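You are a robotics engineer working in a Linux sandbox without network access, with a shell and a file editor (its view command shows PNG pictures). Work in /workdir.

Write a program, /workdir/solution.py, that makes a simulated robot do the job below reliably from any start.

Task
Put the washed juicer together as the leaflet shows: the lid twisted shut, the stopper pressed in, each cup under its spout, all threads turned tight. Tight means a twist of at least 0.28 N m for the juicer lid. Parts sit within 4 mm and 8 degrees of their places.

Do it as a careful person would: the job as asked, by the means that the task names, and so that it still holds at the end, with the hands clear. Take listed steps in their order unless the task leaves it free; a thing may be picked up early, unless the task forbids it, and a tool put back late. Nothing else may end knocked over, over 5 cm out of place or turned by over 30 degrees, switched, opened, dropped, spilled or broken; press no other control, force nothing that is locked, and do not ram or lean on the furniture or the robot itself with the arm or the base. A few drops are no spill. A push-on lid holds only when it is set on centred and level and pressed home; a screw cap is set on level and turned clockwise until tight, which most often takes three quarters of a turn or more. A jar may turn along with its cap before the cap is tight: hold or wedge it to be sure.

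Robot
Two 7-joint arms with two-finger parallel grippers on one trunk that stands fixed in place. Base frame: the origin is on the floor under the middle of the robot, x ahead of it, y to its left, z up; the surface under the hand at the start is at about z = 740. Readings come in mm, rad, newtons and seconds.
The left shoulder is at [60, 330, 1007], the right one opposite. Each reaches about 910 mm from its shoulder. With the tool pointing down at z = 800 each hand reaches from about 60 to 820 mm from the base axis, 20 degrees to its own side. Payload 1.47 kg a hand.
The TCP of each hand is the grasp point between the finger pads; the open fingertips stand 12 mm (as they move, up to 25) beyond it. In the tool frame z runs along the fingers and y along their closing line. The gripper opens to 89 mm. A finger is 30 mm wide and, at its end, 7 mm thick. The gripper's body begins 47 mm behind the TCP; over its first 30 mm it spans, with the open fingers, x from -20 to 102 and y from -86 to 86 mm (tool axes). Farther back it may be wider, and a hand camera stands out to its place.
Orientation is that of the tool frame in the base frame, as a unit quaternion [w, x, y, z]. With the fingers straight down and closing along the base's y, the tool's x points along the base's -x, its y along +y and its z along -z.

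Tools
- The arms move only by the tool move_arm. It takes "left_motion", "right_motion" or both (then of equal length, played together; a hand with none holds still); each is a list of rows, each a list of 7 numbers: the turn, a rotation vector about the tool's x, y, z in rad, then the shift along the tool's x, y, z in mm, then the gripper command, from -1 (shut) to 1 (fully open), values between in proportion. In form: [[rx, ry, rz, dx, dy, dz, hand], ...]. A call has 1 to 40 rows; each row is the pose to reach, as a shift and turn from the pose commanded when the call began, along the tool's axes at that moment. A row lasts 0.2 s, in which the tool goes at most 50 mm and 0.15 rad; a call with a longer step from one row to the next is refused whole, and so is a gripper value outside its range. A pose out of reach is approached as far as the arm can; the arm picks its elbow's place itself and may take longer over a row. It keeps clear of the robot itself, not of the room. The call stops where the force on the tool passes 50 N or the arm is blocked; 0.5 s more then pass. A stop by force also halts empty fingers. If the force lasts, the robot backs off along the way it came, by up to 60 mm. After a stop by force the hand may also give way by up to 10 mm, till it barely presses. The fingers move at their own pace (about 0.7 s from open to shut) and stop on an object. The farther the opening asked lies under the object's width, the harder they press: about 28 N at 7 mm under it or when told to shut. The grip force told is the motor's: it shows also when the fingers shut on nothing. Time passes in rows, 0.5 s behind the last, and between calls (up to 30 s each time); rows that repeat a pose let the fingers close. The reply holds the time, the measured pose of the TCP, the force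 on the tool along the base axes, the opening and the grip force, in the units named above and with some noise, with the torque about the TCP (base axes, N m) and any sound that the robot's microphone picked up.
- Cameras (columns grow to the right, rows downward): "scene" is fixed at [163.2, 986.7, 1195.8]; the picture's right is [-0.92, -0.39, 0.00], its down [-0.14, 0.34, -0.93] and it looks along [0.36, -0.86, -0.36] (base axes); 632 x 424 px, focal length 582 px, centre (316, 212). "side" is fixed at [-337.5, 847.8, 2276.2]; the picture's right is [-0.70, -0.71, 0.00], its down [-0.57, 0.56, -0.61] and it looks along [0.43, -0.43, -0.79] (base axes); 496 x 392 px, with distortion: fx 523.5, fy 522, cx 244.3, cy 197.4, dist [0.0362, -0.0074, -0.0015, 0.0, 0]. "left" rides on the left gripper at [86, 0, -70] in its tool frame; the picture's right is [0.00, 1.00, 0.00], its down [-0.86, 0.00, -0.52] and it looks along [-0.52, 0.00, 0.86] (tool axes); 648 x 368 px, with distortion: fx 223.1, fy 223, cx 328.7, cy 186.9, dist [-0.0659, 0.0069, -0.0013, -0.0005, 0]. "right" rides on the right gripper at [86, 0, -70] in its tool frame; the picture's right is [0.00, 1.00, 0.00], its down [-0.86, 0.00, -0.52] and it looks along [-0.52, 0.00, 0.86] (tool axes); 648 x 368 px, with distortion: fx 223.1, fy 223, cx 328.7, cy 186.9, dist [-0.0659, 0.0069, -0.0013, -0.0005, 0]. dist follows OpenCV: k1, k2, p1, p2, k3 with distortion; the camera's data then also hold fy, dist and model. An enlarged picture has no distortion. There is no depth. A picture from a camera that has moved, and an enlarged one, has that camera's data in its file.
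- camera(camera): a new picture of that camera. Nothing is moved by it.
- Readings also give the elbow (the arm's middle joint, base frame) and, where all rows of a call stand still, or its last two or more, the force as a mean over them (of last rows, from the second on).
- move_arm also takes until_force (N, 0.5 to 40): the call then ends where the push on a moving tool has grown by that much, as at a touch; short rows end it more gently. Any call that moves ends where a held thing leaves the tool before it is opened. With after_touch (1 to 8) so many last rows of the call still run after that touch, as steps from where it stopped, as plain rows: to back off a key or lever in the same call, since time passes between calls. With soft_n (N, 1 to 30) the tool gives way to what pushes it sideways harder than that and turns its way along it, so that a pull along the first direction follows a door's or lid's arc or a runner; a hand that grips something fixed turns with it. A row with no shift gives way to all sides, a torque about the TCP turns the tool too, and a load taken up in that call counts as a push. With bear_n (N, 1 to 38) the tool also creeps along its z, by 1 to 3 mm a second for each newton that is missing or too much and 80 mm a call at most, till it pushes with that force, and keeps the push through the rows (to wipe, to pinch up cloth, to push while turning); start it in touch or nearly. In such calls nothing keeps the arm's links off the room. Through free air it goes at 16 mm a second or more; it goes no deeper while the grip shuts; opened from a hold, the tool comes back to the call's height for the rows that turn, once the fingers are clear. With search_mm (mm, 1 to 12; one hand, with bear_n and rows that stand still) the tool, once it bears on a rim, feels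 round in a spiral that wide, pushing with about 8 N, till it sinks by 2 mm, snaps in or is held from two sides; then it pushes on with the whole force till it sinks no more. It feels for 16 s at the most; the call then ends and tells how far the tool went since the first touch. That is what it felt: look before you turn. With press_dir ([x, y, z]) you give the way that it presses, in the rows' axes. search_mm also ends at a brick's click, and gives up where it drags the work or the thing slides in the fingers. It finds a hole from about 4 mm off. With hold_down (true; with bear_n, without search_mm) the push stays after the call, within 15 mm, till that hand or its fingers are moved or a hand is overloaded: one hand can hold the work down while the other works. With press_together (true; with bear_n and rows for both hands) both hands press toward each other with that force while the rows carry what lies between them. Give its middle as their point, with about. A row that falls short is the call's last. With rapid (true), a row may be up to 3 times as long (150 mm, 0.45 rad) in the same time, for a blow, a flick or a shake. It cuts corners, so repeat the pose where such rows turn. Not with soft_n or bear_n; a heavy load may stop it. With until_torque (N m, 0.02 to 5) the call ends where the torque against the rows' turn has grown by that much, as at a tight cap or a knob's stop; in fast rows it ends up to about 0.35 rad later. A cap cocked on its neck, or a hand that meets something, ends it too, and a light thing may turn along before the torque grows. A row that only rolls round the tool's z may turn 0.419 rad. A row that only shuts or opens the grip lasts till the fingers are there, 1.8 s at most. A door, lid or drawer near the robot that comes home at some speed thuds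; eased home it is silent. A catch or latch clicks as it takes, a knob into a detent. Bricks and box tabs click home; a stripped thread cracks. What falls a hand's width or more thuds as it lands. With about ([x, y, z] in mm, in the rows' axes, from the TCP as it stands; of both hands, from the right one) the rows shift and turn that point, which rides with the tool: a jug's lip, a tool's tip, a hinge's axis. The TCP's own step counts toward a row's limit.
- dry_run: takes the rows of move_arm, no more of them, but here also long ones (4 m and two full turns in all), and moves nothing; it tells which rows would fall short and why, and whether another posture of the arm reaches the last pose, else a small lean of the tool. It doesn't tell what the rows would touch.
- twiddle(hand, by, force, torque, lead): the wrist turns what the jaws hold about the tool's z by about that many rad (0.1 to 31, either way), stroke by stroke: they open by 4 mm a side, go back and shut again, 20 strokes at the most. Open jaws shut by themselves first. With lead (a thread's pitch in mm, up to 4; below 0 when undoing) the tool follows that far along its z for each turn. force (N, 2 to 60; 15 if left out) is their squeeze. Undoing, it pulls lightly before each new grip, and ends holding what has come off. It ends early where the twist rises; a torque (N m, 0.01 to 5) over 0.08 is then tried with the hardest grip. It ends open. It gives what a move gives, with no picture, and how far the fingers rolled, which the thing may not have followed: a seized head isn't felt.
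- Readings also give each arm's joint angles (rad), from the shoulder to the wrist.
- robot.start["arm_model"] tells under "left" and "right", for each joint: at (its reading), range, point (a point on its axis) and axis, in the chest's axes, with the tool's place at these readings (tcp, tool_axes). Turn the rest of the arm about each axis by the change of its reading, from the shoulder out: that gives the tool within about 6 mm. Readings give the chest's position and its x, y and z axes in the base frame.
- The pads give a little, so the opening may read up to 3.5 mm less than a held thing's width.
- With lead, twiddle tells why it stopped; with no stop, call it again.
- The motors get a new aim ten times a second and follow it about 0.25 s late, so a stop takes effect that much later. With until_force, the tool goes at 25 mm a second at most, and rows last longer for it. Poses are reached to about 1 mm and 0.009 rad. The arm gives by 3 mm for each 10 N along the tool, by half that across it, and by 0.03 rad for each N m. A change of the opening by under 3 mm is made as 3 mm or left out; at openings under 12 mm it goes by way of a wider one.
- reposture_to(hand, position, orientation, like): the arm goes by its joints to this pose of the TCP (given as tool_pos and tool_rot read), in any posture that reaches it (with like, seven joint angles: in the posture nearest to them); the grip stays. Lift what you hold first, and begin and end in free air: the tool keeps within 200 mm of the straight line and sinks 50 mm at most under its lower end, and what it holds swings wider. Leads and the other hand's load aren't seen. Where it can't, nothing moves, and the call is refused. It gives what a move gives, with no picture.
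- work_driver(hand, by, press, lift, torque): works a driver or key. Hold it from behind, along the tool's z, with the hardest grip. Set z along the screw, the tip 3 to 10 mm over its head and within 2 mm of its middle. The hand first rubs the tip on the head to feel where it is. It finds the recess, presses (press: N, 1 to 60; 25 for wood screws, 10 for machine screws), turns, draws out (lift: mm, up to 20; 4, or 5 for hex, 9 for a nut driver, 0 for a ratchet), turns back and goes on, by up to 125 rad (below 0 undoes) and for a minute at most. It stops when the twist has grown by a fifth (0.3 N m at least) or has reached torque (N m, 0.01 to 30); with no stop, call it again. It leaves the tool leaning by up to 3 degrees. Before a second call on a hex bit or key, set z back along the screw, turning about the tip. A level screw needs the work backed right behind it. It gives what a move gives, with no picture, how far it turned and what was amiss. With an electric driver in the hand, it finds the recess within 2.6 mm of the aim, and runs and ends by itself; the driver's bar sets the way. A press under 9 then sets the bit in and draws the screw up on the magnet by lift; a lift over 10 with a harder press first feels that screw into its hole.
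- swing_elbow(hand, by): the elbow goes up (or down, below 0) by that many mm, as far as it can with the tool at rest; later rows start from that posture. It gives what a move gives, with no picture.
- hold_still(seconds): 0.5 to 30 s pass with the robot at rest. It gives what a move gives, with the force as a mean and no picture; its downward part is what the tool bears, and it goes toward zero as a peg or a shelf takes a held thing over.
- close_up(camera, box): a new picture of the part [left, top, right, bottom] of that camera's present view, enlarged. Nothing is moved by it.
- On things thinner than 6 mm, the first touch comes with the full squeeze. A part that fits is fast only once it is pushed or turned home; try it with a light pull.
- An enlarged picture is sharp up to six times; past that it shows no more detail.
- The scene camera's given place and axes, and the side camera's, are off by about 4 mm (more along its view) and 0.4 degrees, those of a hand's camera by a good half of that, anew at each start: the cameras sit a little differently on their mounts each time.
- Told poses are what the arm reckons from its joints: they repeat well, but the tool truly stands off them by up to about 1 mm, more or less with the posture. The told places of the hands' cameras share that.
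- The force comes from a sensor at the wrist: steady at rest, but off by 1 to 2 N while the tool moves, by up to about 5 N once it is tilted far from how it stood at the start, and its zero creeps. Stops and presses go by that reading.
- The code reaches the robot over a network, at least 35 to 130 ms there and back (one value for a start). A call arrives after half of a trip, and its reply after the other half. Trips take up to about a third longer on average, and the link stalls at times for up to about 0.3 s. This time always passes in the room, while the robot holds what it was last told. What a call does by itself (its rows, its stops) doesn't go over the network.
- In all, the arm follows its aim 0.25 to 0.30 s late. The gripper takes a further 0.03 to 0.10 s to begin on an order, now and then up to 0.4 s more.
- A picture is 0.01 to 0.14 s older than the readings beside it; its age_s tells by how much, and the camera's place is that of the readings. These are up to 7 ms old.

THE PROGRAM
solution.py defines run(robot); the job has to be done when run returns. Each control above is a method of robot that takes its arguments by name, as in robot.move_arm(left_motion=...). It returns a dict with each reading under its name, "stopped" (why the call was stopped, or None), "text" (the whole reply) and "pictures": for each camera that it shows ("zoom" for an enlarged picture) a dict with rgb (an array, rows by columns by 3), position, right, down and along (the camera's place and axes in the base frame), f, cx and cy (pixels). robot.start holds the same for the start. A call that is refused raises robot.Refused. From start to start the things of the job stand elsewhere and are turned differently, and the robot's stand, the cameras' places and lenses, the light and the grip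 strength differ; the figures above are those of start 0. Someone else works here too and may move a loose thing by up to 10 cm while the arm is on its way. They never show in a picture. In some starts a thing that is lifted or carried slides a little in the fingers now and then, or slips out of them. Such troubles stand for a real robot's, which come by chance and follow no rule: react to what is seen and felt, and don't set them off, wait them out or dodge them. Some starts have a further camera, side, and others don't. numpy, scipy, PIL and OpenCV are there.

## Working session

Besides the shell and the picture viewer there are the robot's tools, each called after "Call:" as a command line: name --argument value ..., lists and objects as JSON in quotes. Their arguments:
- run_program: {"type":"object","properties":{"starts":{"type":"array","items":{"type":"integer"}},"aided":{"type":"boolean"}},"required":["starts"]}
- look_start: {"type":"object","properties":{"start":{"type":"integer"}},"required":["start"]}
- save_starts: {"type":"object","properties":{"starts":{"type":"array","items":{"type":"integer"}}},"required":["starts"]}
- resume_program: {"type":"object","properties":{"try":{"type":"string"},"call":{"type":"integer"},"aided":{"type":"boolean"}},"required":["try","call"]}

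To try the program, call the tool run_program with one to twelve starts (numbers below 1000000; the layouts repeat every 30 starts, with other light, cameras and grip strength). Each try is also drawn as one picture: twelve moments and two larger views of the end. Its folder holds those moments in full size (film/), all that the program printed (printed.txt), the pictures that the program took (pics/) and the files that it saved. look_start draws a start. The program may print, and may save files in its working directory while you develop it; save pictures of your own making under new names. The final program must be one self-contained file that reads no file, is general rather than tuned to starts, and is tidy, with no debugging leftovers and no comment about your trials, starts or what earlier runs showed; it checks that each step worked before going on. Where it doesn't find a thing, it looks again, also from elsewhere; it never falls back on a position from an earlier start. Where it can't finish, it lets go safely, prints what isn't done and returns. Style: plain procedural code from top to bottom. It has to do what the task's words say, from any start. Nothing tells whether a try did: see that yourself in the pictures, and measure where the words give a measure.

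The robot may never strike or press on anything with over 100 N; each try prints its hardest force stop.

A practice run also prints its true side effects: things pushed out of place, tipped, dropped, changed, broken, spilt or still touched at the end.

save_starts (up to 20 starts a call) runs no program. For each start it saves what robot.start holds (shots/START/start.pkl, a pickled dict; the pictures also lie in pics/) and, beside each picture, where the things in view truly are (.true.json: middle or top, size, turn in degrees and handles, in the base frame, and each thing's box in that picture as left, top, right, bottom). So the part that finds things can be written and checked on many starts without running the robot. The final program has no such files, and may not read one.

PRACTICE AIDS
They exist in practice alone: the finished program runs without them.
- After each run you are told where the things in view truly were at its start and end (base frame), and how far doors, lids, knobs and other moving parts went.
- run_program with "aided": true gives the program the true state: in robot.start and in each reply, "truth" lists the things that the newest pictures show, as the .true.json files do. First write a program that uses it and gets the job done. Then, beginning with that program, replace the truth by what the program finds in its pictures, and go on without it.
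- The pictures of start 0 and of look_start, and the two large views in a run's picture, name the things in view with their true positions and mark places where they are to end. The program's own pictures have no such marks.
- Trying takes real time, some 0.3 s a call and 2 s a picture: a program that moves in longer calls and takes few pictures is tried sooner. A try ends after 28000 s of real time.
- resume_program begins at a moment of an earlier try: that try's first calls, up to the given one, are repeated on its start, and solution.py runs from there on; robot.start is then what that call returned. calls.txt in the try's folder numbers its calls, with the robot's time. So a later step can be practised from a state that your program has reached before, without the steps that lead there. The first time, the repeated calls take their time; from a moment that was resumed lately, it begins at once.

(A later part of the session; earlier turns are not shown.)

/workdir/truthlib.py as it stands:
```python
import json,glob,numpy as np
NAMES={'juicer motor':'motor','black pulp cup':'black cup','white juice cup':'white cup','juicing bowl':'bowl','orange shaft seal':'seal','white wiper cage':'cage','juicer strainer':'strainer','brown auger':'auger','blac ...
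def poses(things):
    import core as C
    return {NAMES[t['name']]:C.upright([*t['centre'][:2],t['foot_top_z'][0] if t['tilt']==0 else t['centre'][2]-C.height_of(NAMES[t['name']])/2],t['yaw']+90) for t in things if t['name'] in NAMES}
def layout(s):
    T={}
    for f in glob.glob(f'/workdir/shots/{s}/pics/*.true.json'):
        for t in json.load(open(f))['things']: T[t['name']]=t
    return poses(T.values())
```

```bash
cd /workdir; cat src/b_parts.py; cat show.py; cat stub.py; cat build.sh
```

```text
# ---------------------------------------------------------------- the parts

def path(corners, facing=0, spacing=2.5):
    """Edge points along a chain of corners, as rows of place, tangent and the side they are seen from.

    With facing 1 an anticlockwise chain counts only where its outside faces the camera, with -1 only elsewhere.
    """
    rows = []
    for start, end in itertools.pairwise(np.array(corners, float)):
        count, along = max(1, round(np.linalg.norm(end - start) / spacing)), unit(end - start)
        rows += [(*(start + (end - start) * (k + 0.5) / count), *along, *(facing * np.cross(along, UP)))
                 for k in range(count)]
    return np.array(rows)


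def outline(corners, z, facing=0, spacing=2.5):
    return path([(*corner, z) for corner in (*corners, corners[0])], facing, spacing)


def arc(radius, angles, x=0.0, y=0.0):
    return np.c_[x + radius * np.cos(np.radians(angles)), y + radius * np.sin(np.radians(angles))]


def ring(radius, z, facing=0, x=0.0, y=0.0):
    count = int(np.clip(radius * 2, 32, 90))
    return outline(arc(radius / np.cos(np.pi / count), np.arange(count) * 360 / count, x, y), z, facing, 100)


def oblong(half_x, half_y, x=0.0, y=0.0):
    return np.array([(1, 1), (-1, 1), (-1, -1), (1, -1)]) * (half_x, half_y) + (x, y)


def tube(inner, outer, bottom, top, x=0.0, y=0.0):
    return (x, y, inner, outer, bottom, top)


def spots(radius, z, count=8, x=0.0, y=0.0):
    return np.c_[arc(radius, np.arange(count) * 360 / count, x, y), np.full(count, z)]


def box(half_x, half_y, bottom, top):
    corners = oblong(half_x, half_y)
    posts = [path([(*corner, bottom), (*corner, top)], 0, 1.5) for corner in corners]
    return [outline(corners, z, 0, 1.5) for z in (bottom, top)] + posts


def on_its_side(tilt, colour, painted, *profile, faint=False):
    """How a round part with this profile of radii and heights looks when it has toppled, and at what tilt it rests."""
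    radii, heights = np.transpose(profile)
    return dict(rests=[(each, 0) for each in range(tilt, 45, -16)], faint=faint, lines=[], alike=[0],
                rings=[(*corner, 0) for corner in profile],
                flanks=[(*low, *high) for low, high in itertools.pairwise(profile) if high[1] > low[1] + 5],
                paint=[(colour, np.vstack([spots(np.interp(z, heights, radii), z, 12) for z in painted]))])


QUARTER = np.linspace(0, 90, 6)
PLATE = np.vstack([arc(32, QUARTER, 34, 113), arc(32, QUARTER + 90, -34, 113),
                   arc(50, QUARTER + 180, -16, -95), arc(50, QUARTER + 270, 16, -95)])
THREAD = np.arange(0, 361, 6)
CUP = dict(body=[tube(27, 29, 0, 100)], rings=[(26.5, 100, 0), (29, 99.5, -1), (29, 0.5, 1)], flanks=[(29, 4, 29, 96)],
           entry=14, push=3, grip=dict(width=58, low=62, gap=14))

# The parts in the leaflet's order.
# body: tubes that fill the part; opaque: those that hide things, if not all do.
# rings (radius, z, facing), flanks (two corners of the profile) and lines: the edges that pictures show.
# paint: a colour and places where it shows. cradle: how much of the part the tray's holder hides.
# fallen: its looks when it has toppled. symmetry: the turn after which it is the same, if it is not round;
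# alike: turns at which it is easily mistaken for itself.
# seat: its place on the motor; entry: where it starts to go in; push: the force for that, in N.
# margin: how far above its seat it may seem to stop and yet be in, since a slide in the fingers is hard to gauge.
# twist: how far it is turned to and fro to find its key; thread: how far it sinks while it is screwed on.
# held_down: the bowl has to be held meanwhile; snap: the forces, one after another, that press it home.
# nested: the fingers have no room further down, so it is let go just above its seat.
# grip: its width between the fingers and their gap around it, how low they reach, and the wall's radius
# or the funnel's rim if it is held by that.
PARTS = {
    "motor": dict(
        body=[tube(0, 61, 10, 105), tube(0, 57, 105, 125), tube(0, 49, 125, 131), tube(0, 5, 131, 170),
              tube(0, 64, 0, 9, y=80), tube(0, 64, 0, 9, y=-80)],
        rings=[(50, 130, -1), (50, 125, 1), (58, 124.5, 0)], symmetry=360,
        lines=[outline(PLATE, 9.5, -1, 5), outline(PLATE, 0, 1, 5), outline(arc(5.3, np.arange(6) * 60), 170, 0, 1.3),
               ring(32.5, 13, 0, y=105), ring(32.5, 13, 0, y=-105)],
        paint=[("red", spots(57, 122)), ("black", spots(35, 131)), ("orange", spots(2, 129, x=-55))],
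        alike=(0, 180)),
    "black cup": dict(CUP, seat=(0, 105, 10), paint=[("pitch", np.r_[spots(10, 100), spots(20, 100)])],
                      fallen=on_its_side(90, "black", (20, 50, 80), (29, 0.5), (29, 99.5))),
    "white cup": dict(CUP, seat=(0, -105, 10), paint=[("grey", np.r_[spots(20, 100), spots(27.7, 100)])],
                      fallen=on_its_side(90, "white", (20, 50, 80), (29, 0.5), (29, 99.5))),
    "bowl": dict(
        body=[tube(55, 58, 0, 66), tube(0, 17, 10, 24, y=72), tube(0, 17, 10, 24, y=-72),
              tube(0, 15, 10, 36, y=99), tube(0, 12, 10, 36, y=-98)],
        opaque=[tube(10, 57, 0, 7), *(tube(0, 16, 10, 23, y=y) for y in (70, 80, 90, 99)),
                *(tube(0, 11, 10, 23, y=-y) for y in (65, 75, 85, 95, 104)),
                tube(8, 11, 10, 35, y=-98), *(tube(0, 5.5, 10, 35, x, 99) for x in (-11, -4, 4, 11))],
        rings=[(58.4, 8, 0), (58.3, 66, 0), (55, 66.3, 0), (9, 12, 0)],
        lines=[ring(11.5, 36, -1, y=-98), ring(7.5, 36, 0, y=-98), outline(oblong(16.7, 6.3, y=99), 36, -1, 2),
               outline(oblong(14.7, 4.5, y=99), 36, 0, 2),
               *(path([(side * half, y - side * 14, 24), (side * half, y + side * 14, 24)], -1, 2)
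                 for half, y in ((16, 76), (11, -76)) for side in (1, -1))],
        paint=[("black", np.r_[spots(8, 24, 4, y=82), spots(6, 24, 4, y=-80)])],
        seat=(0, 0, 125), entry=170, push=8, twist=4, symmetry=360, alike=(0, 180),
        grip=dict(wall=56.5, width=4, low=42, gap=16, tilts=(0,), headings=(-30, -15, 0, 15, 30))),
    "seal": dict(
        body=[tube(7.5, 16, 0, 9)], rings=[(7.5, 9, 0), (16, 9, 0)], paint=[("orange", spots(12, 9))],
        seat=(0, 0, 137), entry=170, push=25, margin=7, grip=dict(width=32, low=1, gap=12)),
    "stopper": dict(
        body=[tube(0, 7, 0, 9), tube(0, 11, 9, 26)], opaque=[tube(0, 7, 0, 9), tube(0, 11, 10, 24)],
        rings=[(11, 24.5, -1), (10.8, 10, 1), (6.8, 1.5, 1)], flanks=[(11, 11, 11, 23)],
        paint=[("orange", np.r_[spots(3, 26, 4), spots(8, 26)])],
        fallen=on_its_side(90, "orange", (14, 20), (6.8, 0.5), (6.8, 9), (11, 9.5), (11, 25.3)),
        seat=(0, -98, 152), entry=161, push=10, margin=4, held_down=True, snap=(26, 32, 36),
        grip=dict(width=22, low=12, gap=12)),
    "gate": dict(
        body=[tube(0, 6, 0, 36, x=x) for x in (-7, 0, 7)], opaque=[tube(0, 6, 22, 34, x=x) for x in (-7, 0, 7)],
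        lines=[outline(oblong(12.6, 5.6), 35.3, -1, 1.3), outline(oblong(12.6, 5.6), 22.7, 1, 1.3),
               outline(oblong(12.8, 2.8), 0.3, 1, 1.3),
               *(path([(x, y, 1), (x, y, 21)], 0, 2) for x, y in oblong(12.8, 2.8))], cradle=13,
        paint=[("orange", [(*corner, 36) for corner in (*oblong(10, 3), *oblong(3, 3))])],
        fallen=dict(rests=list(itertools.product((50, 72, 90, 108), (0, 90))), faint=True,
                    lines=box(12.8, 5.8, 22.3, 35.7) + box(12.8, 2.8, 0.3, 22),
                    paint=[("orange", [(*at, z) for z in (26, 32) for at in (*oblong(7, 6), *oblong(13, 2))])]),
        seat=(0, 99, 149), entry=161, push=8, margin=7, symmetry=180, held_down=True,
        grip=dict(width=12, across=26, low=22, gap=12, headings=(0, 90, 180, 270))),
    "cage": dict(
        body=[tube(50, 54, 55, 65), tube(41, 54, 0, 4)],
        rings=[(54.4, 64.7, 0), (50, 63.7, 0), (54.4, 3.8, 0), (40.4, 3.8, 0)],
        lines=[path([(x, y, 10), (x, y, 50)], 0, 4) for x, y in (*oblong(51, 3.5), *oblong(3.5, 51))],
        paint=[("white", np.r_[spots(52, 65), spots(47, 4)]),
               ("orange", [(51 * side, 5.5 * side, z) for side in (1, -1) for z in (15, 25, 35, 45)])], alike=(0, 90),
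        fallen=dict(rests=[(90, 0)], lines=[], paint=[("white", np.r_[spots(54, 60, 24), spots(54, 2, 24)])]),
        seat=(0, 0, 137), entry=191, push=6, symmetry=180, nested=True,
        grip=dict(wall=52, width=5, low=47, gap=14,
                  headings=(30, 45, 60, 120, 135, 150, 210, 225, 240, 300, 315, 330))),
    "strainer": dict(
        body=[tube(46, 48, 48, 76), tube(40, 44, 30, 48), tube(35, 39, 15, 30), tube(31, 34, 0, 15)],
        rings=[(46, 76, 0), (48.5, 76, -1), (46, 47, -1), (48.5, 46, 1), (29.5, 7.5, 0)],
        paint=[("amber", np.r_[spots(47, 76, 12), spots(45.5, 66, 12)])],
        fallen=on_its_side(69, "amber", (53, 68), (31, 0), (33, 7.5), (47, 45.9), (48.5, 46), (48.5, 76)),
        seat=(0, 0, 137), entry=202, push=6, nested=True, grip=dict(wall=46.5, width=4, low=58, gap=14)),
    "auger": dict(
        body=[tube(0, 24, 8, 62), tube(0, 19, 0, 66), tube(0, 10, 66, 81)],
        opaque=[tube(0, 19, 0, 66), tube(0, 10, 66, 80)],
        rings=[(10, 80.3, 0), (19, 66, 0)],
        lines=[path(np.c_[arc(25, -90 - THREAD), 62 - THREAD * 17 / 360]), path([(0, -19, 64), (0, -25, 63)], 0, 0.6)],
        paint=[("brown", spots(16, 66, 12))], alike=range(0, 360, 30),
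        fallen=on_its_side(86, "brown", (10, 25, 40, 55), (19, 0.5), (19, 66), (10, 66.1), (10, 80.5), faint=True),
        seat=(0, 0, 146), entry=170, push=8, twist=33, symmetry=360, grip=dict(width=20, low=67.5, gap=14)),
    "lid": dict(
        body=[tube(0, 61.5, 0, 53), tube(18.5, 22, 53, 108)], opaque=[tube(24, 59, 49, 52), tube(58, 61, 2, 50)],
        rings=[(62.5, 51.7, 0), (19, 108, 0), (22.5, 108, 0), (62.6, 10.5, 1), (62, 1.5, 1), (22.5, 52, 1)],
        flanks=[(22.3, 58, 22.3, 104)],
        paint=[("grey", np.r_[spots(36, 53), spots(52, 53)])],
        seat=(0, 0, 181), entry=191, push=5, thread=5, grip=dict(width=44, low=58, gap=14)),
    "hopper": dict(
        body=[tube(18.5, 26.5, 0, 21), tube(28, 37, 21, 31), tube(38, 48, 31, 42)],
        opaque=[tube(20, 26, 0, 17), tube(28, 34, 17, 25), tube(35, 41, 25, 32), tube(42, 47, 32, 39)],
        rings=[(49.8, 41.3, 0), (24, 19.5, 0), (19.3, 18, 0)], paint=[("black", np.r_[spots(30, 24), spots(43, 37)])],
        fallen=on_its_side(61, "black", (8, 30, 38), (26.5, 0), (26.5, 17), (49.8, 41.3)),
        seat=(0, 0, 273), entry=289, push=8, margin=7, grip=dict(funnel=(48, 41), width=4, gap=16, tilts=(45,))),
    "pusher": dict(
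        body=[tube(0, 17, 0, 56), tube(0, 22, 56, 60), tube(0, 13, 60, 92)],
        opaque=[tube(0, 17, 0, 56), tube(0, 22, 57, 59), tube(0, 13, 60, 88)],
        rings=[(22, 59.5, -1), (22, 57, 1), (13.4, 89, 0), (17, 0.3, 1)],
        flanks=[(13, 63, 13, 86), (17.2, 3, 17.2, 54)],
        paint=[("red", np.r_[spots(7, 92, 4), spots(18, 60)])],
        fallen=on_its_side(85, "red", (15, 40, 75), (17.1, 0.5), (17.1, 56), (22, 57), (22, 59.5), (13, 60), (13, 91),
                           faint=True),
        seat=(0, 0, 238), entry=295, push=6, margin=9, grip=dict(width=26, low=65, gap=12)),
}
ORDER = list(PARTS)[1:]
UNDER_LID = ("seal", "cage", "strainer", "auger")


def height_of(name):
    return max(piece[5] for piece in PARTS[name]["body"])


def radius_of(name):
    return max(np.hypot(piece[0], piece[1]) + piece[3] for piece in PARTS[name]["body"])


def girth(name):
    return max(outer for x, y, _, outer, *_ in PARTS[name]["body"] if abs(x) + abs(y) == 0)


def floor_under(name):
    return world["table"] + (0 if name == "motor" else TRAY_FLOOR)


def looks_of(name, fallen):
    return {**PARTS[name], "cradle": -np.inf, **PARTS[name].get("fallen", {})} if fallen else PARTS[name]


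@functools.cache
def edges_of(name, fallen=False):
    looks = looks_of(name, fallen)
    return np.vstack([ring(*each) for each in looks.get("rings", [])] + looks.get("lines", []))


@functools.cache
def hull_of(name):
    """Points on the outside of a part."""
    return np.vstack([spots(outer, z, 24, x, y) for x, y, _, outer, *ends in PARTS[name]["body"] for z in ends])


def middle_of(name, pose):
    return carried(pose, UP * height_of(name) / 2)


def lowest(name, pose):
    return carried(pose, hull_of(name))[:, 2].min()


def toppled(pose):
    return pose[2, 2] < 0.8


def seat_of(name):
    """Where a part belongs; the spouts' parts go with the bowl, which has some play on the motor."""
    base = world["poses"]["motor"]
    if PARTS[name].get("held_down") and "bowl" in world["fitted"]:
        base = pose_of("bowl") @ inverse(frame(PARTS["bowl"]["seat"]))
    return base @ frame(PARTS[name]["seat"])


def pose_of(name):
    """Where a part is; fitted parts ride on the motor."""
    if name in world["fitted"]:
        return world["poses"]["motor"] @ world["fitted"][name]
    return world["poses"][name]


def columns(without=()):
    """The things around as rows of x, y, inner radius, outer radius and top."""
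    rows = [(*point[:2], 0, 60, np.inf) for point in world["pressing"].values()]
    for name in set(world["poses"]) - set(without):
        pose = pose_of(name)
        for x, y, inner, outer, bottom, top in PARTS[name]["body"]:
            rise = outer * np.sin(np.radians(lean_of(pose)))
            for z in (bottom, (bottom + top) / 2, top) if toppled(pose) else (top,):
                place = carried(pose, (x, y, z))
                rows.append((place[0], place[1], inner * (not toppled(pose)), outer, place[2] + rise))
    return np.array(rows).reshape(-1, 5)


from vt import *
import sys
ims=[]
for a in sys.argv[1:]:
    if 'start' in a: D=runlog(a); continue
    if a[0]=='v': ims.append(overlay(lview(D,int(a[1:])),C.alone('seal'),np.eye(4),txt=a)); continue
    f=D['fits'][int(a)]; v=lview(D,f['ids'][-1])
    e,p=C.features(v,f['model'],f['F'],f['others'],*f['a'][1:2]); s,c=C.likeness(v,e,p,f['F'][None],.8)
    ims.append(overlay(v,f['model'],f['F'],f['others'],txt=f"#{a} {f['who']} m{f['mark']:.2f} s{s[0]:.2f} c{c[0]:.2f} n{len(e)}"))
tools.grid(ims,3 if len(ims)>4 else 2,'m.png')
import sys; sys.path.insert(0,'/workdir')
import core, dev
def run(robot): dev.run(core, robot)
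cd /workdir; cat src/*.py > core.py
```

```bash
cd /workdir; python - <<'E'
import cv2, numpy as np
ims=[cv2.imread(f'runs/044_start211/pics/{n}_zoom.png') for n in ('021','017','365','369','391','395')]
ims=[cv2.resize(i,(int(i.shape[1]*320/i.shape[0]),320)) for i in ims]
rows=[np.hstack(ims[:3]),np.hstack(ims[3:])]
w=max(r.shape[1] for r in rows)
cv2.imwrite('m.png',np.vstack([np.pad(r,((0,0),(0,w-r.shape[1]),(0,0))) for r in rows]))
E
cat src/e_see.py
```

```text
# ---------------------------------------------------------------- seeing
# A model is a dict of part names and their poses in one frame.

def make_view(hand, picture, distance):
    """A picture with all that is needed to hold models against it."""
    blur = max(1.0, 0.3 * picture["f"] / distance)
    image = cv2.GaussianBlur(np.sqrt(picture["rgb"].astype(np.float32) + 6), (0, 0), blur)
    red, green, blue = 2 * np.log(image).transpose(2, 0, 1)
    return dict(hand=hand, camera=tool(hand) @ world["mount"][hand], image=image, fields={},
                colours=np.dstack([red - green, blue - green, (red + green + blue) / 3]),
                noise=np.median(np.linalg.norm(image[2:] - image[:-2], axis=2)) + 0.03,
                focal=picture["f"], centre=np.array([picture["cx"], picture["cy"]]),
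                grippers=[(tool(each), opening(each)) for each in HANDS])


def look(hand, points):
    """An enlarged picture of these points from the hand's camera."""
    local = carried(inverse(tool(hand) @ world["mount"][hand]), points)
    rays = local[:, :2] / np.maximum(local[:, 2:], 20)
    rays *= 1 - 0.06 * np.minimum((rays ** 2).sum(axis=1, keepdims=True), 2.2)
    lens = world["lens"][hand]
    pixels = rays * lens["f"] + (lens["cx"], lens["cy"])
    size = np.array(lens["rgb"].shape[1::-1])
    low = np.clip(pixels.min(axis=0) - 4, 0, size - 30)
    high = np.clip(pixels.max(axis=0) + 4, low + 30, size)
    reply = call("close_up", camera=hand, box=[int(value) for value in (*low, *high)])
    return make_view(hand, reply["pictures"]["zoom"], local[:, 2].mean())


def worktop_colour(views):
    """The colour of the worktop, the warmest large surface; it stands in for a white balance."""
    colours = np.vstack([view["colours"][::4, ::4].reshape(-1, 3) for view in views])
    by_warmth = colours[np.argsort(colours[:, 0] - colours[:, 1])]
    return np.median(by_warmth[int(0.65 * len(colours)):int(0.88 * len(colours))], axis=0)


def project(view, points, poses=np.eye(4), tangents=None):
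    """The pixels of a model's points at one or many poses; with tangents also the directions across them."""
    into = (inverse(view["camera"]) @ poses).astype(np.float32)
    axes = np.swapaxes(into[..., :3, :3], -1, -2)
    local = np.asarray(points, np.float32) @ axes + into[..., None, :3, 3]
    rays = local[..., :2] / np.maximum(local[..., 2:], 1)
    pixels = rays * np.float32(view["focal"]) + view["centre"].astype(np.float32)
    if tangents is None:
        return pixels
    along = tangents.astype(np.float32) @ axes
    along = unit(along[..., :2] - rays * along[..., 2:] + 1e-6)
    return pixels, along[..., ::-1] * np.float32((1, -1))


def sample(image, pixels):
    """The image's values at these pixels; zero outside it."""
    flat = pixels.reshape(-1, 2).astype(np.float32)
    grid = np.resize(flat, (len(flat) // 1000 + 1, 1000, 2))
    values = cv2.remap(image, grid, None, cv2.INTER_LINEAR).reshape(-1, image.shape[2])
    return values[:len(flat)].reshape(*pixels.shape[:-1], image.shape[2])


def in_picture(view, pixels):
    return ((pixels > 5) & (pixels < np.array(view["image"].shape[1::-1]) - 6)).all(axis=-1)


def unhidden(view, points, things):
    """Which points the camera sees past the grippers and past these things, a model in the base frame."""
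    eye = view["camera"][:3, 3]
    shown = in_picture(view, project(view, points))
    steps = np.minimum(np.arange(1.5, 260, 2.0), np.linalg.norm(eye - points[shown], axis=1, keepdims=True))
    rays = points[shown, None] + unit(eye - points[shown])[:, None] * steps[..., None]
    blocked = np.zeros(rays.shape[:2], bool)
    for pose, width in view["grippers"]:
        x, y, z = (carried(inverse(pose), rays) - (0, 0, fingertip(width))).transpose(2, 0, 1)
        blocked |= (abs(x) < 17) & (abs(y) > width / 2 - 1) & (abs(y) < width / 2 + 10 - z / 4) & (z < 1) & (z > -50)
        blocked |= (abs(x) < 24) & (abs(y) < 60 + 0.36 * width) & (z < -47) & (z > -300)
    for name, pose in things.items():
        local = carried(inverse(pose), rays)
        for x, y, inner, outer, bottom, top in PARTS[name].get("opaque", PARTS[name]["body"]):
            level = (local[..., 2] > bottom) & (local[..., 2] < top - 0.3)
            away = np.hypot(local[level, 0] - x, local[level, 1] - y)
            blocked[level] |= (away >= inner) & (away < outer - 0.3)
    shown[shown] = ~blocked.any(axis=1)
    return shown


def flank_edges(eye, low_radius, bottom, high_radius, top):
    """The two lines along which an upright cylinder or cone stands out as seen from the eye."""
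    radius = low_radius + (high_radius - low_radius) * (eye[2] - bottom) / (top - bottom)
    spread = np.degrees(np.arccos(np.clip(radius / np.hypot(*eye[:2]), -1, 1)))
    angles = bearing(eye) + np.array([spread, -spread]) if 45 < spread < 150 else []
    return [path([(*arc(low_radius, angle)[0], bottom), (*arc(high_radius, angle)[0], top)], 0, 3) for angle in angles]


def features(view, model, pose, others, ball=(0, 0, 0, np.inf)):
    """What shows of a model within a ball, in its own frame: edge points, and painted spots with their colours."""
    things = {**others, **{name: pose @ place for name, place in model.items()}}
    edges, paints = [], []
    for name, place in model.items():
        eye = carried(inverse(pose @ place), view["camera"][:3, 3])
        looks = looks_of(name, toppled(pose @ place))
        flanks = [edge for each in looks.get("flanks", []) for edge in flank_edges(eye, *each)]
        own = np.vstack([edges_of(name, toppled(pose @ place)), *flanks])
        own = own[np.sum(own[:, 6:] * (eye - own[:, :3]), axis=1) >= 0]
        own = own[carried(pose @ place, own[:, :3])[:, 2] > world["table"] + looks.get("cradle", -np.inf)]
        edges.append(np.c_[carried(place, own[:, :3]), own[:, 3:6] @ place[:3, :3].T])
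        paints += [(*point, *COLOURS[colour]) for colour, points in looks["paint"] for point in carried(place, points)]
    near = [rows[np.linalg.norm(rows[:, :3] - ball[:3], axis=1) < ball[3]]
            for rows in (np.vstack(edges), np.array(paints))]
    return [rows[unhidden(view, carried(pose, rows[:, :3]), things)] for rows in near]


def edge_field(view, blur):
    """The direction of the picture's edges at twice its angle, as vectors that are short where there is none."""
    blur = max(0.6, round(blur * 2) / 2)
    if blur not in view["fields"]:
        dy, dx = np.gradient(view["image"], axis=(0, 1))
        xx, yy, xy = (cv2.GaussianBlur((a * b).sum(axis=2), (0, 0), blur) for a, b in ((dx, dx), (dy, dy), (dx, dy)))
        field = np.dstack([xx - yy, 2 * xy]) / (xx + yy + 2 * view["noise"] ** 2 + (xx + yy).mean() * 0.3)[..., None]
        view["fields"][blur] = field.astype(np.float32)
    return view["fields"][blur]


def colour_match(view, seen, wanted):
    """How near colours seen in a view are to the wanted ones with their spreads, from 0 to 1."""
    off = (seen - world["worktop"][view["hand"]] - wanted[..., :3]) / wanted[..., 3:]
    return np.exp(-0.5 * (off ** 2).sum(axis=-1))


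def likeness(view, edges, paints, poses, grain):
    """How well the edges and the colours of a view agree with a model at each pose: two values from 0 to 1."""
    shape, colour = np.zeros(len(poses)), np.full(len(poses), 0.7)
    if len(edges):
        distance = np.linalg.norm(carried(poses[len(poses) // 2], edges[:, :3].mean(axis=0)) - view["camera"][:3, 3])
        pixels, across = project(view, edges[:, :3], poses, edges[:, 3:6])
        found = sample(edge_field(view, 0.5 * grain * view["focal"] / distance), pixels)
        x, y = across[..., 0], across[..., 1]
        shape = (found[..., 0] * (x * x - y * y) + found[..., 1] * 2 * x * y).mean(axis=1)
    if len(paints) > 2:
        seen = sample(view["colours"], project(view, paints[:, :3], poses))
        colour = colour_match(view, seen, paints[:, 3:]).mean(axis=1)
    return shape, colour


def match_edges(view, edges, pose, reach):
    """For each edge point, the nearest strong edge of the picture within reach across it."""
    pixels, across = project(view, edges[:, :3], pose, edges[:, 3:6])
    scale = view["focal"] / carried(inverse(view["camera"]) @ pose, edges[:, :3])[:, 2]
    widths = np.maximum(reach * scale, 1.6)[:, None]
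    steps = np.arange(-np.ceil(widths.max()) - 1.5, np.ceil(widths.max()) + 1.6, 0.5)
    line = pixels[:, None] + across[:, None] * steps[:, None]
    profile = sum(sample(view["image"], line + across[:, None, ::-1] * (aside, -aside)) for aside in (-2, 0, 2)) / 3
    slope = np.linalg.norm(profile[:, 4:] - profile[:, :-4], axis=2) / view["noise"]
    before, here, after, steps = slope[:, :-2], slope[:, 1:-1], slope[:, 2:], steps[3:-3]
    peaks = (here > before) & (here >= after) & (here > 1.8) & (np.abs(steps) <= widths)
    best = (peaks * np.sqrt(here) * np.exp(-(steps / widths) ** 2)).argmax(axis=1)
    before, here, after, found = (values[np.arange(len(edges)), best] for values in (before, here, after, peaks))
    offset = steps[best] + 0.25 * (before - after) / np.minimum(before - 2 * here + after, -1e-6) * found
    weight = found * np.minimum(1, np.sqrt(here / 8)) / scale
    return pixels + across * offset[:, None], across * weight[:, None]


def refine(views, shown, pose, spread, change, reaches, mount_spread=np.zeros(6)):
    """Draw a model's edges onto those of the pictures; with a spread for it the camera's mount gives way too.

    The pose may be off by about spread along and about its own axes. Returns its change and the mount's.
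    """
    spreads = np.r_[spread, mount_spread]
    values = np.r_[change, np.zeros(6)] / np.maximum(spreads, 1e-9)

    def seen_with(trial):
        return [dict(view, camera=nudged(view["camera"], (trial * spreads)[6:])) for view in views]

    def misses(trial, matches):
        moved = nudged(pose, (trial * spreads)[:6])
        return np.concatenate([np.sum((project(view, edges[:, :3], moved) - aim) * across, axis=1)
                               for view, edges, (aim, across) in zip(seen_with(trial), shown, matches)])

    for reach in reaches:
        matches = [match_edges(view, edges, nudged(pose, (values * spreads)[:6]), reach)
                   for view, edges in zip(seen_with(values), shown)]
        miss = misses(values, matches)
        slopes = np.array([(misses(values + 0.02 * axis, matches) - miss) / 0.02 if size else 0 * miss
                           for axis, size in zip(np.eye(12), spreads)])
        step = np.zeros(12)
        for _ in range(4):
            weighted = slopes / (1 + ((miss + step @ slopes) / (0.3 * reach)) ** 2)
            step = -np.linalg.solve(weighted @ slopes.T + np.eye(12), weighted @ miss + values)
        values = values + step
    return (values * spreads)[:6], (values * spreads)[6:]


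def fit(views, model, pose, spread, others, tries=3000, ball=(0, 0, 0, np.inf)):
    """The pose within about the spread at which a model suits the views best, and how well it does."""
    spread = np.array(spread, float)
    shown = [features(view, model, pose, others, ball) for view in views]
    changes, width = np.zeros((1, 6)), 1.0
    for grain, kept in ((max(1.5, spread[:3].max() / 4), 40), (1.5, 10), (0.8, 1)):
        parents = np.resize(changes, (tries, 6))
        changes = np.vstack([changes, parents + RANDOM.normal(size=(tries, 6)) * spread * width])
        poses = nudged(pose, changes)
        scores = np.mean([np.dot((1, 0.3), likeness(view, edges[::len(edges) // 150 + 1], paints, poses, grain))
                          for view, (edges, paints) in zip(views, shown)], axis=0)
        scores -= 0.004 * ((changes / np.maximum(spread, 1e-9)) ** 2).sum(axis=1)
        changes, width, tries = changes[np.argsort(-scores)[:kept]], width / 3.5, tries * 2 // 3
    shown = [features(view, model, nudged(pose, changes[0]), others, ball) for view in views]
    if min(len(edges) for edges, _ in shown) < 12:
        return pose, 0.0
    change, _ = refine(views, [edges for edges, _ in shown], pose, spread, changes[0], (1.5, 1.2, 0.9, 0.9))
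    pose = nudged(pose, change)
    marks = [likeness(view, edges, paints, pose[None], 0.8) for view, (edges, paints) in zip(views, shown)]
    return pose, min(shape[0] * (0.35 + 0.65 * np.sqrt(colour[0])) for shape, colour in marks)


def leeway(name, pose, reach):
    """The spread of a loose part's pose; one that stands flat only moves over the floor."""
    turn = (1 + reach / 2) * ("symmetry" in PARTS[name])
    return (reach, reach, 1.0, 0, 0, turn) if lean_of(pose) < 1 else (*[1 + reach / 3] * 3, 2, 2, turn)


def fit_loose(views, name, pose, reach, tries=3000):
    """Fit a part that may be off by about the reach, and may face the wrong way if its sides look alike."""
    found = [fit(views, alone(name), pose @ upright(yaw=yaw), leeway(name, pose, reach), scene(without=[name]), tries)
             for yaw in looks_of(name, toppled(pose)).get("alike", [0])]
    return max(found, key=lambda each: each[1])


def resting(name, tilt, roll):
    """A part's pose at this tilt and roll with its middle at the origin, and how high that lies over the floor."""
    pose = frame(axes=rotation([0, tilt, 0])) @ upright(-UP * height_of(name) / 2, roll)
    return pose, -lowest(name, pose)


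def orange_share(view, name, pose):
    """How well a small part's outline coincides with the orange patch that lies there, from 0 to 1."""
    match = colour_match(view, view["colours"], np.array(COLOURS["orange"]))
    _, patches = cv2.connectedComponents((match > 0.03).astype(np.uint8))
    hull = cv2.convexHull(project(view, hull_of(name), pose).round().astype(np.int32))
    inside = cv2.fillConvexPoly(np.zeros(patches.shape, np.uint8), hull, 1) > 0
    patch = np.isin(patches, patches[inside]) & (patches > 0)
    return (patch & inside).sum() / max((patch | inside).sum(), 1)


def fit_fallen(views, name, place, reach, tries):
    """Fit a part near a place, trying each way that it may stand, lean or lie there."""
    part, found = PARTS[name], []
    ways = [(0, 0, heading) for heading in range(0, part.get("symmetry", 30), 30)]
    ways += [(*rest, heading) for rest in part.get("fallen", {}).get("rests", []) for heading in range(0, 360, 30)]
    for tilt, roll, heading in ways:
        pose, height = resting(name, tilt, roll)
        spread = (reach, reach, 3, *((3, 6, 10) if tilt else (6, 6, 10 * ("symmetry" in part))))
        z = place[2] if place[2] > world["table"] + 60 else floor_under(name) + height + 1
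        middle, mark = fit(views, {name: pose}, upright((*place[:2], z), heading), spread, scene(without=[name]), tries)
        if part["paint"][0][0] == "orange":
            mark *= 0.2 + np.mean([orange_share(view, name, middle @ pose) for view in views])
        found.append((middle @ pose, mark))
    return max(found, key=lambda each: each[1] * (1 + 0.4 * toppled(each[0])))


def alone(name):
    return {name: np.eye(4)}


def stack():
    """The motor with all that is fitted on it and is not hidden by the lid."""
    hidden = UNDER_LID if "lid" in world["fitted"] else ()
    return {"motor": np.eye(4), **{name: place for name, place in world["fitted"].items() if name not in hidden}}


def scene(without=()):
    return {name: pose_of(name) for name in world["poses"] if name not in without}


def worktop_places(z, spacing):
    return np.stack(np.meshgrid(np.arange(200, 900, spacing), np.arange(-700, 700, spacing), z), -1).reshape(-1, 3)


def bare_places(views):
    """Places where these views show nothing but worktop, short of its far right end by the wall."""
    places = worktop_places(world["table"], 30.0)
    disc = np.vstack([spots(radius, 0, 12) for radius in (15, 35, 55)])
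    bare = np.zeros(len(places), bool)
    for view in views:
        pixels = project(view, places[:, None] + disc)
        off = sample(view["colours"], pixels) - world["worktop"][view["hand"]]
        bare |= (in_picture(view, pixels) & (np.abs(off) < (0.1, 0.14, 0.7)).all(axis=2)).all(axis=1)
    return places[bare & (places[:, 0] < 620) & (places[:, 1] > min(-300, places[bare, 1].min(initial=0) + 50))]


def hunt(views, name):
    """Search whole views for a part that stands somewhere on the worktop; its likeliest poses with their marks."""
    part = PARTS[name]
    rounds = np.vstack([ring(*each) for each in part.get("rings", []) if each[2] <= 0] or [np.zeros((0, 9))])
    paints = np.array([(*point, *COLOURS[colour]) for colour, points in part["paint"] for point in points])
    places = worktop_places(floor_under(name), 3.0)
    peaks = []
    for view in views:
        within = places[in_picture(view, project(view, places + UP * height_of(name)))]
        poses = nudged(np.eye(4), np.c_[within, 0 * within])
        scores = np.dot((1, 0.4), likeness(view, rounds[::len(rounds) // 50 + 1], paints, poses, 3.0))
        for _ in range(5 if len(within) else 0):
            best = scores.argmax()
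            peaks.append((scores[best], poses[best], view))
            scores[np.linalg.norm(within - within[best], axis=1) < 14] = -1
    found = []
    for _, pose, view in sorted(peaks, key=lambda peak: -peak[0])[:7]:
        if "symmetry" in part:
            changes = RANDOM.normal(size=(3000, 6)) * (2, 2, 0, 0, 0, 0)
            changes[:, 5] = (np.arange(3000) / 3000 - 0.5) * part["symmetry"]
            edges, poses = edges_of(name), nudged(pose, changes)
            pose = poses[np.dot((1, 0.3), likeness(view, edges[::len(edges) // 150 + 1], paints, poses, 2.0)).argmax()]
        found.append(fit_loose([view], name, pose, 2, 200))
    return found


def nearness(name, places):
    """How likely a lost part is to be at these places, by where it was last seen."""
    return np.exp(-np.linalg.norm((places - world["last seen"].get(name, places))[..., :2], axis=-1) / 200)


def hunt_fallen(views, name):
    """Search whole views by colour for a part that may have toppled; its likeliest poses with their marks."""
    colour = np.array(COLOURS[looks_of(name, True)["paint"][0][0]])
    places = worktop_places(world["table"] + min(girth(name), height_of(name)), 4.0)
    things = columns()
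    away = np.hypot(places[:, :1] - things[:, 0], places[:, 1:2] - things[:, 1])
    places = places[((away > things[:, 3]) | (away < things[:, 2])).all(axis=1)]
    peaks = []
    for view in views:
        within = places[in_picture(view, project(view, places))]
        patches = project(view, within[:, None] + spots(girth(name) / 2, 0))
        scores = colour_match(view, sample(view["colours"], patches), colour).mean(axis=1) * nearness(name, within)
        for _ in range(8 if len(within) else 0):
            best = scores.argmax()
            peaks.append((scores[best], within[best], view))
            scores[np.linalg.norm(within - within[best], axis=1) < 0.4 * height_of(name) + 8] = 0
    peaks.sort(key=lambda peak: -peak[0])
    return [fit_fallen([view], name, place, 2 + height_of(name) / 8, 300) for _, place, view in peaks[:6]]
```

View /workdir/m.png

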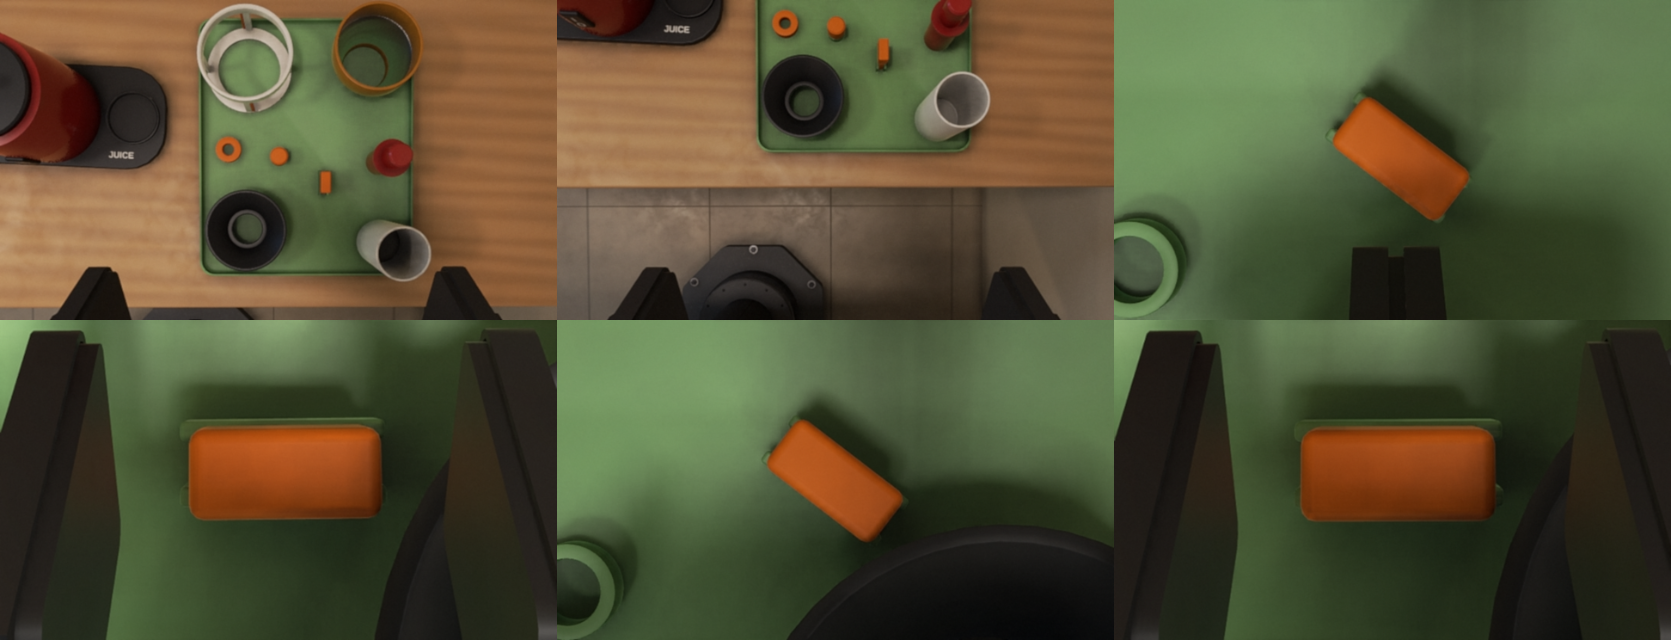

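```bash
cd /workdir; cat ed.py; cat dev.py; cat ev.sh ev2.sh; cat inject.py
```

```text
def sub(f,*pairs):
    p='/workdir/src/'+[x for x in __import__('os').listdir('/workdir/src') if x.startswith(f)][0]; s=open(p).read()
    for a,b in zip(pairs[::2],pairs[1::2]):
        assert s.count(a)>=1,('missing',a)
        s=s.replace(a,b)
    open(p,'w').write(s)
def fn(f,name,new):
    """replace a top-level function"""
    import re
    p='/workdir/src/'+[x for x in __import__('os').listdir('/workdir/src') if x.startswith(f)][0]; s=open(p).read()
    a=s.index('def '+name+'('); m=re.search(r'\n\n\n(?=\S)|\n*\Z',s[a:]); s=s[:a]+new.strip('\n')+s[a+m.start():]
    if not new.strip(): s=s.replace('\n\n\n\n\n\n','\n\n\n')
    open(p,'w').write(s)
"""Development hooks: log views, fits and touches against the truth."""
import pickle, numpy as np, time, os, sys, traceback
np.set_printoptions(precision=1,suppress=True,linewidth=200)
import truthlib
from scipy.spatial.transform import Rotation as Rot
def six(T): return np.r_[T[:3,3],Rot.from_matrix(T[:3,:3]).as_rotvec(degrees=True)]
def hook(C):
    W=C.world; S=dict(log=[],n=0,truth={},out=open('dev.txt','w'),fits=[],snap={},seen={},inhand={},elbow=dict(left=(0,0),right=(0,0)),tilt={},rawall={})
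    def say(*a): print(f"[{S['n']}]",*a,file=S['out'],flush=True)
    S['say']=say
    def caller(d=2): return sys._getframe(d).f_code.co_name
    def chain(): 
        f=sys._getframe(2); o=[]
        while f and len(o)<3:
            if f.f_code.co_name not in('play','call','<genexpr>','wrapped','fit','look','<lambda>'): o.append(f.f_code.co_name)
            f=f.f_back
        return '<'.join(o)
    call0=C.call
    T0=time.time()
    def call(control,**k):
        if S['n']>S.get('cap',1500) or time.time()-T0>1800: raise RuntimeError('dev cap')
        try: r=call0(control,**k)
        except C.Refusal as e: say('REFUSED',chain(),str(e)[:200]); raise
        S['n']+=1
        if control=='reposture_to':
            h=k['hand']; d=np.abs(np.array(r[h+'_joint angles'])-k['like']).max(); txt=[l[:200] for l in r['text'].split('\n') if any(w in l for w in('stopped','heard','reach','left the','leant','short','block'))]
            if d>0.1 or txt: say('POSTURE',chain(),h,'off %.2f'%d,txt)
        if 'truth' in r:
            new=truthlib.poses(r['truth']); cur=S.get('cur')
            for h in C.HANDS:
                n=W['holding'][h]
                if not n: S['inhand'].pop(h,None); continue
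                S['taken']=True
                for t in r['truth']:
                    if truthlib.NAMES.get(t['name'])==n:
                        now=np.r_[C.carried(C.inverse(C.tool(h)),np.array(t['centre'])),t['tilt']]; was=S['inhand'].setdefault(h,now)
                        if np.linalg.norm((now-was)[:3])>3: say('SLID',n,'tool frame',now-was,'base',C.tool(h)[:3,:3]@(now-was)[:3],'z',t['centre'][2],chain()); S['inhand'][h]=now
            for t in r['truth']:
                n=truthlib.NAMES.get(t['name'])
                if n and n in S['truth'] and not(n==cur and S.get('taken')):
                    d=(new[n]-S['truth'][n])[:3,3]
                    if np.linalg.norm(d)>4: say('MOVED',n,d,'to',new[n][:3,3],'tilt',t['tilt'],'last seen at call',S['seen'].get(n),'during',cur,chain())
                if n: S['seen'][n]=S['n']
                if n and t['tilt']>12 and S['tilt'].get(n)!=t['tilt']: S['tilt'][n]=t['tilt']; say('TILTED',t)
            S['truth'].update(new); S['raw']=r['truth']; S.setdefault('rawall',{}).update({truthlib.NAMES.get(t['name']):t for t in r['truth']})
        if control=='close_up': S['pic']=r['pictures']['zoom']
        if control=='move_arm':
            h='left' if 'left_motion' in k else 'right'
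            txt=[l for l in r['text'].split('\n') if any(w in l for w in('stopped','heard','reach','went','sank','left the','leant','felt','slid','drag','short','block'))]
            if len(k)>1 or txt:
                n=W['holding'][h]; ft=(C.tool(h)@W['load'])[2,3] if n else C.tool(h)[2,3]
                say(chain(),h,{a:b for a,b in k.items() if 'motion' not in a and a!='press_dir'},'foot' if n else 'tcp','%.1f'%ft,'F',np.array(r[h+'_force']),'Tz %.2f'%r[h+'_ft_torque'][2],'op %.1f'%r[h+'_opening'],' / '.join(t.replace('the force on the tool changed by as much as was asked','touch').split('; the commanded pose')[0][:200] for t in sorted(txt,key=lambda t:'heard' not in t)))
        if control=='hold_still':
            for h in C.HANDS:
                if W['holding'][h]: say(chain(),h,'foot %.1f'%(C.tool(h)@W['load'])[2,3],'F',np.array(r[h+'_mean force']),'Tz %.2f'%r[h+'_ft_torque'][2])
        for h in C.HANDS:
            if h+'_elbow' in r: S['elbow'][h]=max(S['elbow'][h],(r[h+'_elbow'][1]*C.SIDE[h] if S['n']>4 else 0,S['n']))
        return r
    C.call=call
    look0=C.look
    def look(hand,pts):
        v=look0(hand,pts); p=S['pic']; v['id']=len(S['log'])
        S['log'].append(dict(tag=caller(),dist=C.carried(C.inverse(v['camera']),pts)[:,2].mean(),n=S['n'],hand=hand,pic={k:p[k] for k in('rgb','position','right','down','along','f','cx','cy')},tool={h:C.tool(h) for h in C.HANDS},opening={h:C.opening(h) for h in C.HANDS},mount=W['mount'][hand],truth=dict(S['truth']),raw=S.get('raw'),holding=dict(W['holding'])))
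        return v
    C.look=look
    fit0=C.fit
    def fit(views,model,pose,spread,others,*a):
        F,m=fit0(views,model,pose,spread,others,*a); who=caller()
        if who in('fit_loose','fit_fallen'): who=caller(3)
        if who in('<listcomp>','fit_loose'): who=caller(4)
        if who in('<listcomp>',): who=caller(5)
        if who not in('hunt','hunt_fallen','examine'):
            n=list(model)[0]; T=S['log'][views[-1]['id']]['truth'].get(n); P=F@model[n]; mid=C.carried(P,C.UP*C.height_of(n)/2)
            e='' if T is None else 'err %s yaw %.1f lean %.1f'%(np.r_[mid[:2],P[2,3]]-T[:3,3],C.wrap(C.yaw_of(P)-C.yaw_of(T)),C.lean_of(P))
            say(f'#{len(S["fits"])}',who,n,'mark %.2f'%m,'chg',six(C.inverse(pose)@F),e)
            S['fits'].append(dict(who=who,ids=[v['id'] for v in views],model=dict(model),pose=pose,spread=spread,others=dict(others),a=a,F=F,mark=m))
        return F,m
    C.fit=fit
    fp=C.fit_part
    def fit_part(name):
        say('=====',name,'t=%.0f'%W['reading']['time'],'wall %.0f'%(time.time()-T0)); S['cur']=name; S['taken']=False
        S['snap'][S['n']]={k:(dict(v) if isinstance(v,dict) else v) for k,v in W.items() if k not in('robot','reading')}
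        try: return fp(name)
        except C.Setback as e: say('SETBACK',name,e); raise
    C.fit_part=fit_part
    pg=C.plan_grip
    def plan_grip(*a,**k):
        p=pg(*a,**k)
        if p: G=W['poses'][a[0]]@p['grasp']; say('plan',p['hand'],'heading %.0f tilt %.0f turn %.0f'%(C.yaw_of(G),C.lean_of(G),p['turn']))
        return p
    C.plan_grip=plan_grip
    pr=C.plan_aside
    def plan_aside(*a,**k):
        p=pr(*a,**k)
        if p: G=W['poses'][a[0]]@p['grasp']; H=p['rest']@p['grasp']; say('RIGHTING',a[0],p['hand'],'width',p['width'],'from %.0f/%.0f to %.0f/%.0f'%(C.yaw_of(G),C.lean_of(G),C.yaw_of(H),C.lean_of(H)),'at',p['rest'][:3,3],'relay' if C.toppled(p['rest']) else 'upright')
        else: say('RIGHTING none',a[0])
        return p
    C.plan_aside=plan_aside
    ex=C.examine
    def examine(name,place):
        P,m=ex(name,place); t=[t for t in S.get('raw') or [] if truthlib.NAMES.get(t['name'])==name]
        S['fits'].append(dict(who='examine',ids=[len(S['log'])-2,len(S['log'])-1],model=C.alone(name),pose=P,place=place,spread=None,others=C.scene([name]),a=(),F=P,mark=m))
        T=S['rawall'].get(name)
        say(f'#{len(S["fits"])-1} EXAMINE',name,'at',place,'mark %.2f tilt %.0f'%(m,np.degrees(np.arccos(P[2,2]))),'' if T is None else ('true tilt',T['tilt'],'err',C.middle_of(name,P)-T['centre']))
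        return P,m
    C.examine=examine
    su=C.set_aside
    def set_aside(name):
        try: su(name)
        except C.Setback as e: say('SETBACK set_aside',e); raise
    C.set_aside=set_aside
    def save():
        pickle.dump(dict(log=S['log'],fits=S['fits'],snap=S['snap'],worktop=W['worktop'],table=W['table']),open('log.pkl','wb'))
    return S,save
def run(C,robot):
    S,save=hook(C)
    try: C.run(robot)
    except Exception: traceback.print_exc(file=sys.stdout)
    finally: S['say']('end',list(C.world['fitted']),'table',C.world['table'],'elbow',S['elbow']); save()
for d in /workdir/runs/$1_start*; do echo "== $(basename $d)"; grep -h "SLID\|EXAMINE\|RIGHTING\|DROP\|REFUSED\|POSTURE\|MOVED\|TILTED\|SETBACK\|left the\|leant\|blocked\|out of reach\|thud\|crack\|^\[[0-9]*\] end" $d/dev.txt | sed -e "s/\['black cup.*\] table/table/" -e 's/; the commanded pose.*//' | cut -c1-${2:-220}; done
for d in /workdir/runs/$1_start*; do echo "== $(basename $d)"; grep -h "EXAMINE\|RIGHTING\|REFUSED\|SETBACK\|leant\|crack\|blocked\|^\[[0-9]*\] end" $d/dev.txt | grep -v "on purpose" | sed -e "s/('true tilt',/T/; s/, 'err', array(/ /; s/\['black cup.*\] table/table/" | awk '/RIGHTING/{k=$3 $4 $6; if(k==last) next; last=k} !/RIGHTING/{last=""} {print}' | cut -c1-140 | head -${2:-45}; done
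"""dev: let each part fall once, then go on with the job"""
import core as C, dev, numpy as np, traceback, sys
DROP=['black cup','white cup','stopper','gate','strainer','auger','hopper','pusher']
def run(robot):
    S,save=dev.hook(C); W=C.world
    rng=np.random.default_rng(int(robot.start['pictures']['left']['rgb'].sum())); done=set()
    take0=C.take; dp=C.do_part
    def take(name,planner):
        plan=take0(name,planner)
        if name in DROP and name not in done and planner is C.plan_grip:
            done.add(name); h=plan['hand']; T=C.tool(h)
            tilt=rng.choice([12,20] if name in('stopper','gate','hopper') else [35,42]); a=C.azimuth(h,T[:3,3])-90+rng.uniform(-100,100)
            G=C.shifted(T,C.UP*(rng.uniform(800,850)-C.foot(h))); G[:3,:3]=C.rotation(np.r_[C.arc(tilt,a)[0],0])@G[:3,:3]
            if C.room(C.carried(G,C.hand_points(h)),C.columns([name]))<5: G[2,3]=T[2,3]
            C.move(h,C.within_reach(h,G)); W['poses'][name]=C.tool(h)@W['load']; W['holding'][h]=None
            C.set_grip(h,C.opening(h)+10); C.call('hold_still',seconds=2.0); S['say']('DROP',name,tilt)
            C.lose(name,'was dropped on purpose')
        return plan
    C.take=take
    def do_part(name):
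        if not dp(name):
            try: C.clear_hands()
            except C.Setback as e: print('clear',e)
            if name not in W['poses']: W['poses'][name]=C.upright((2000,0,0))
            if name in('bowl','lid','hopper'): return False
        return True
    C.do_part=do_part
    try: C.run(robot)
    except Exception: traceback.print_exc(file=sys.stdout)
    finally: S['say']('end',list(C.world['fitted']),'table',C.world['table'],'elbow',S['elbow']); save()
```

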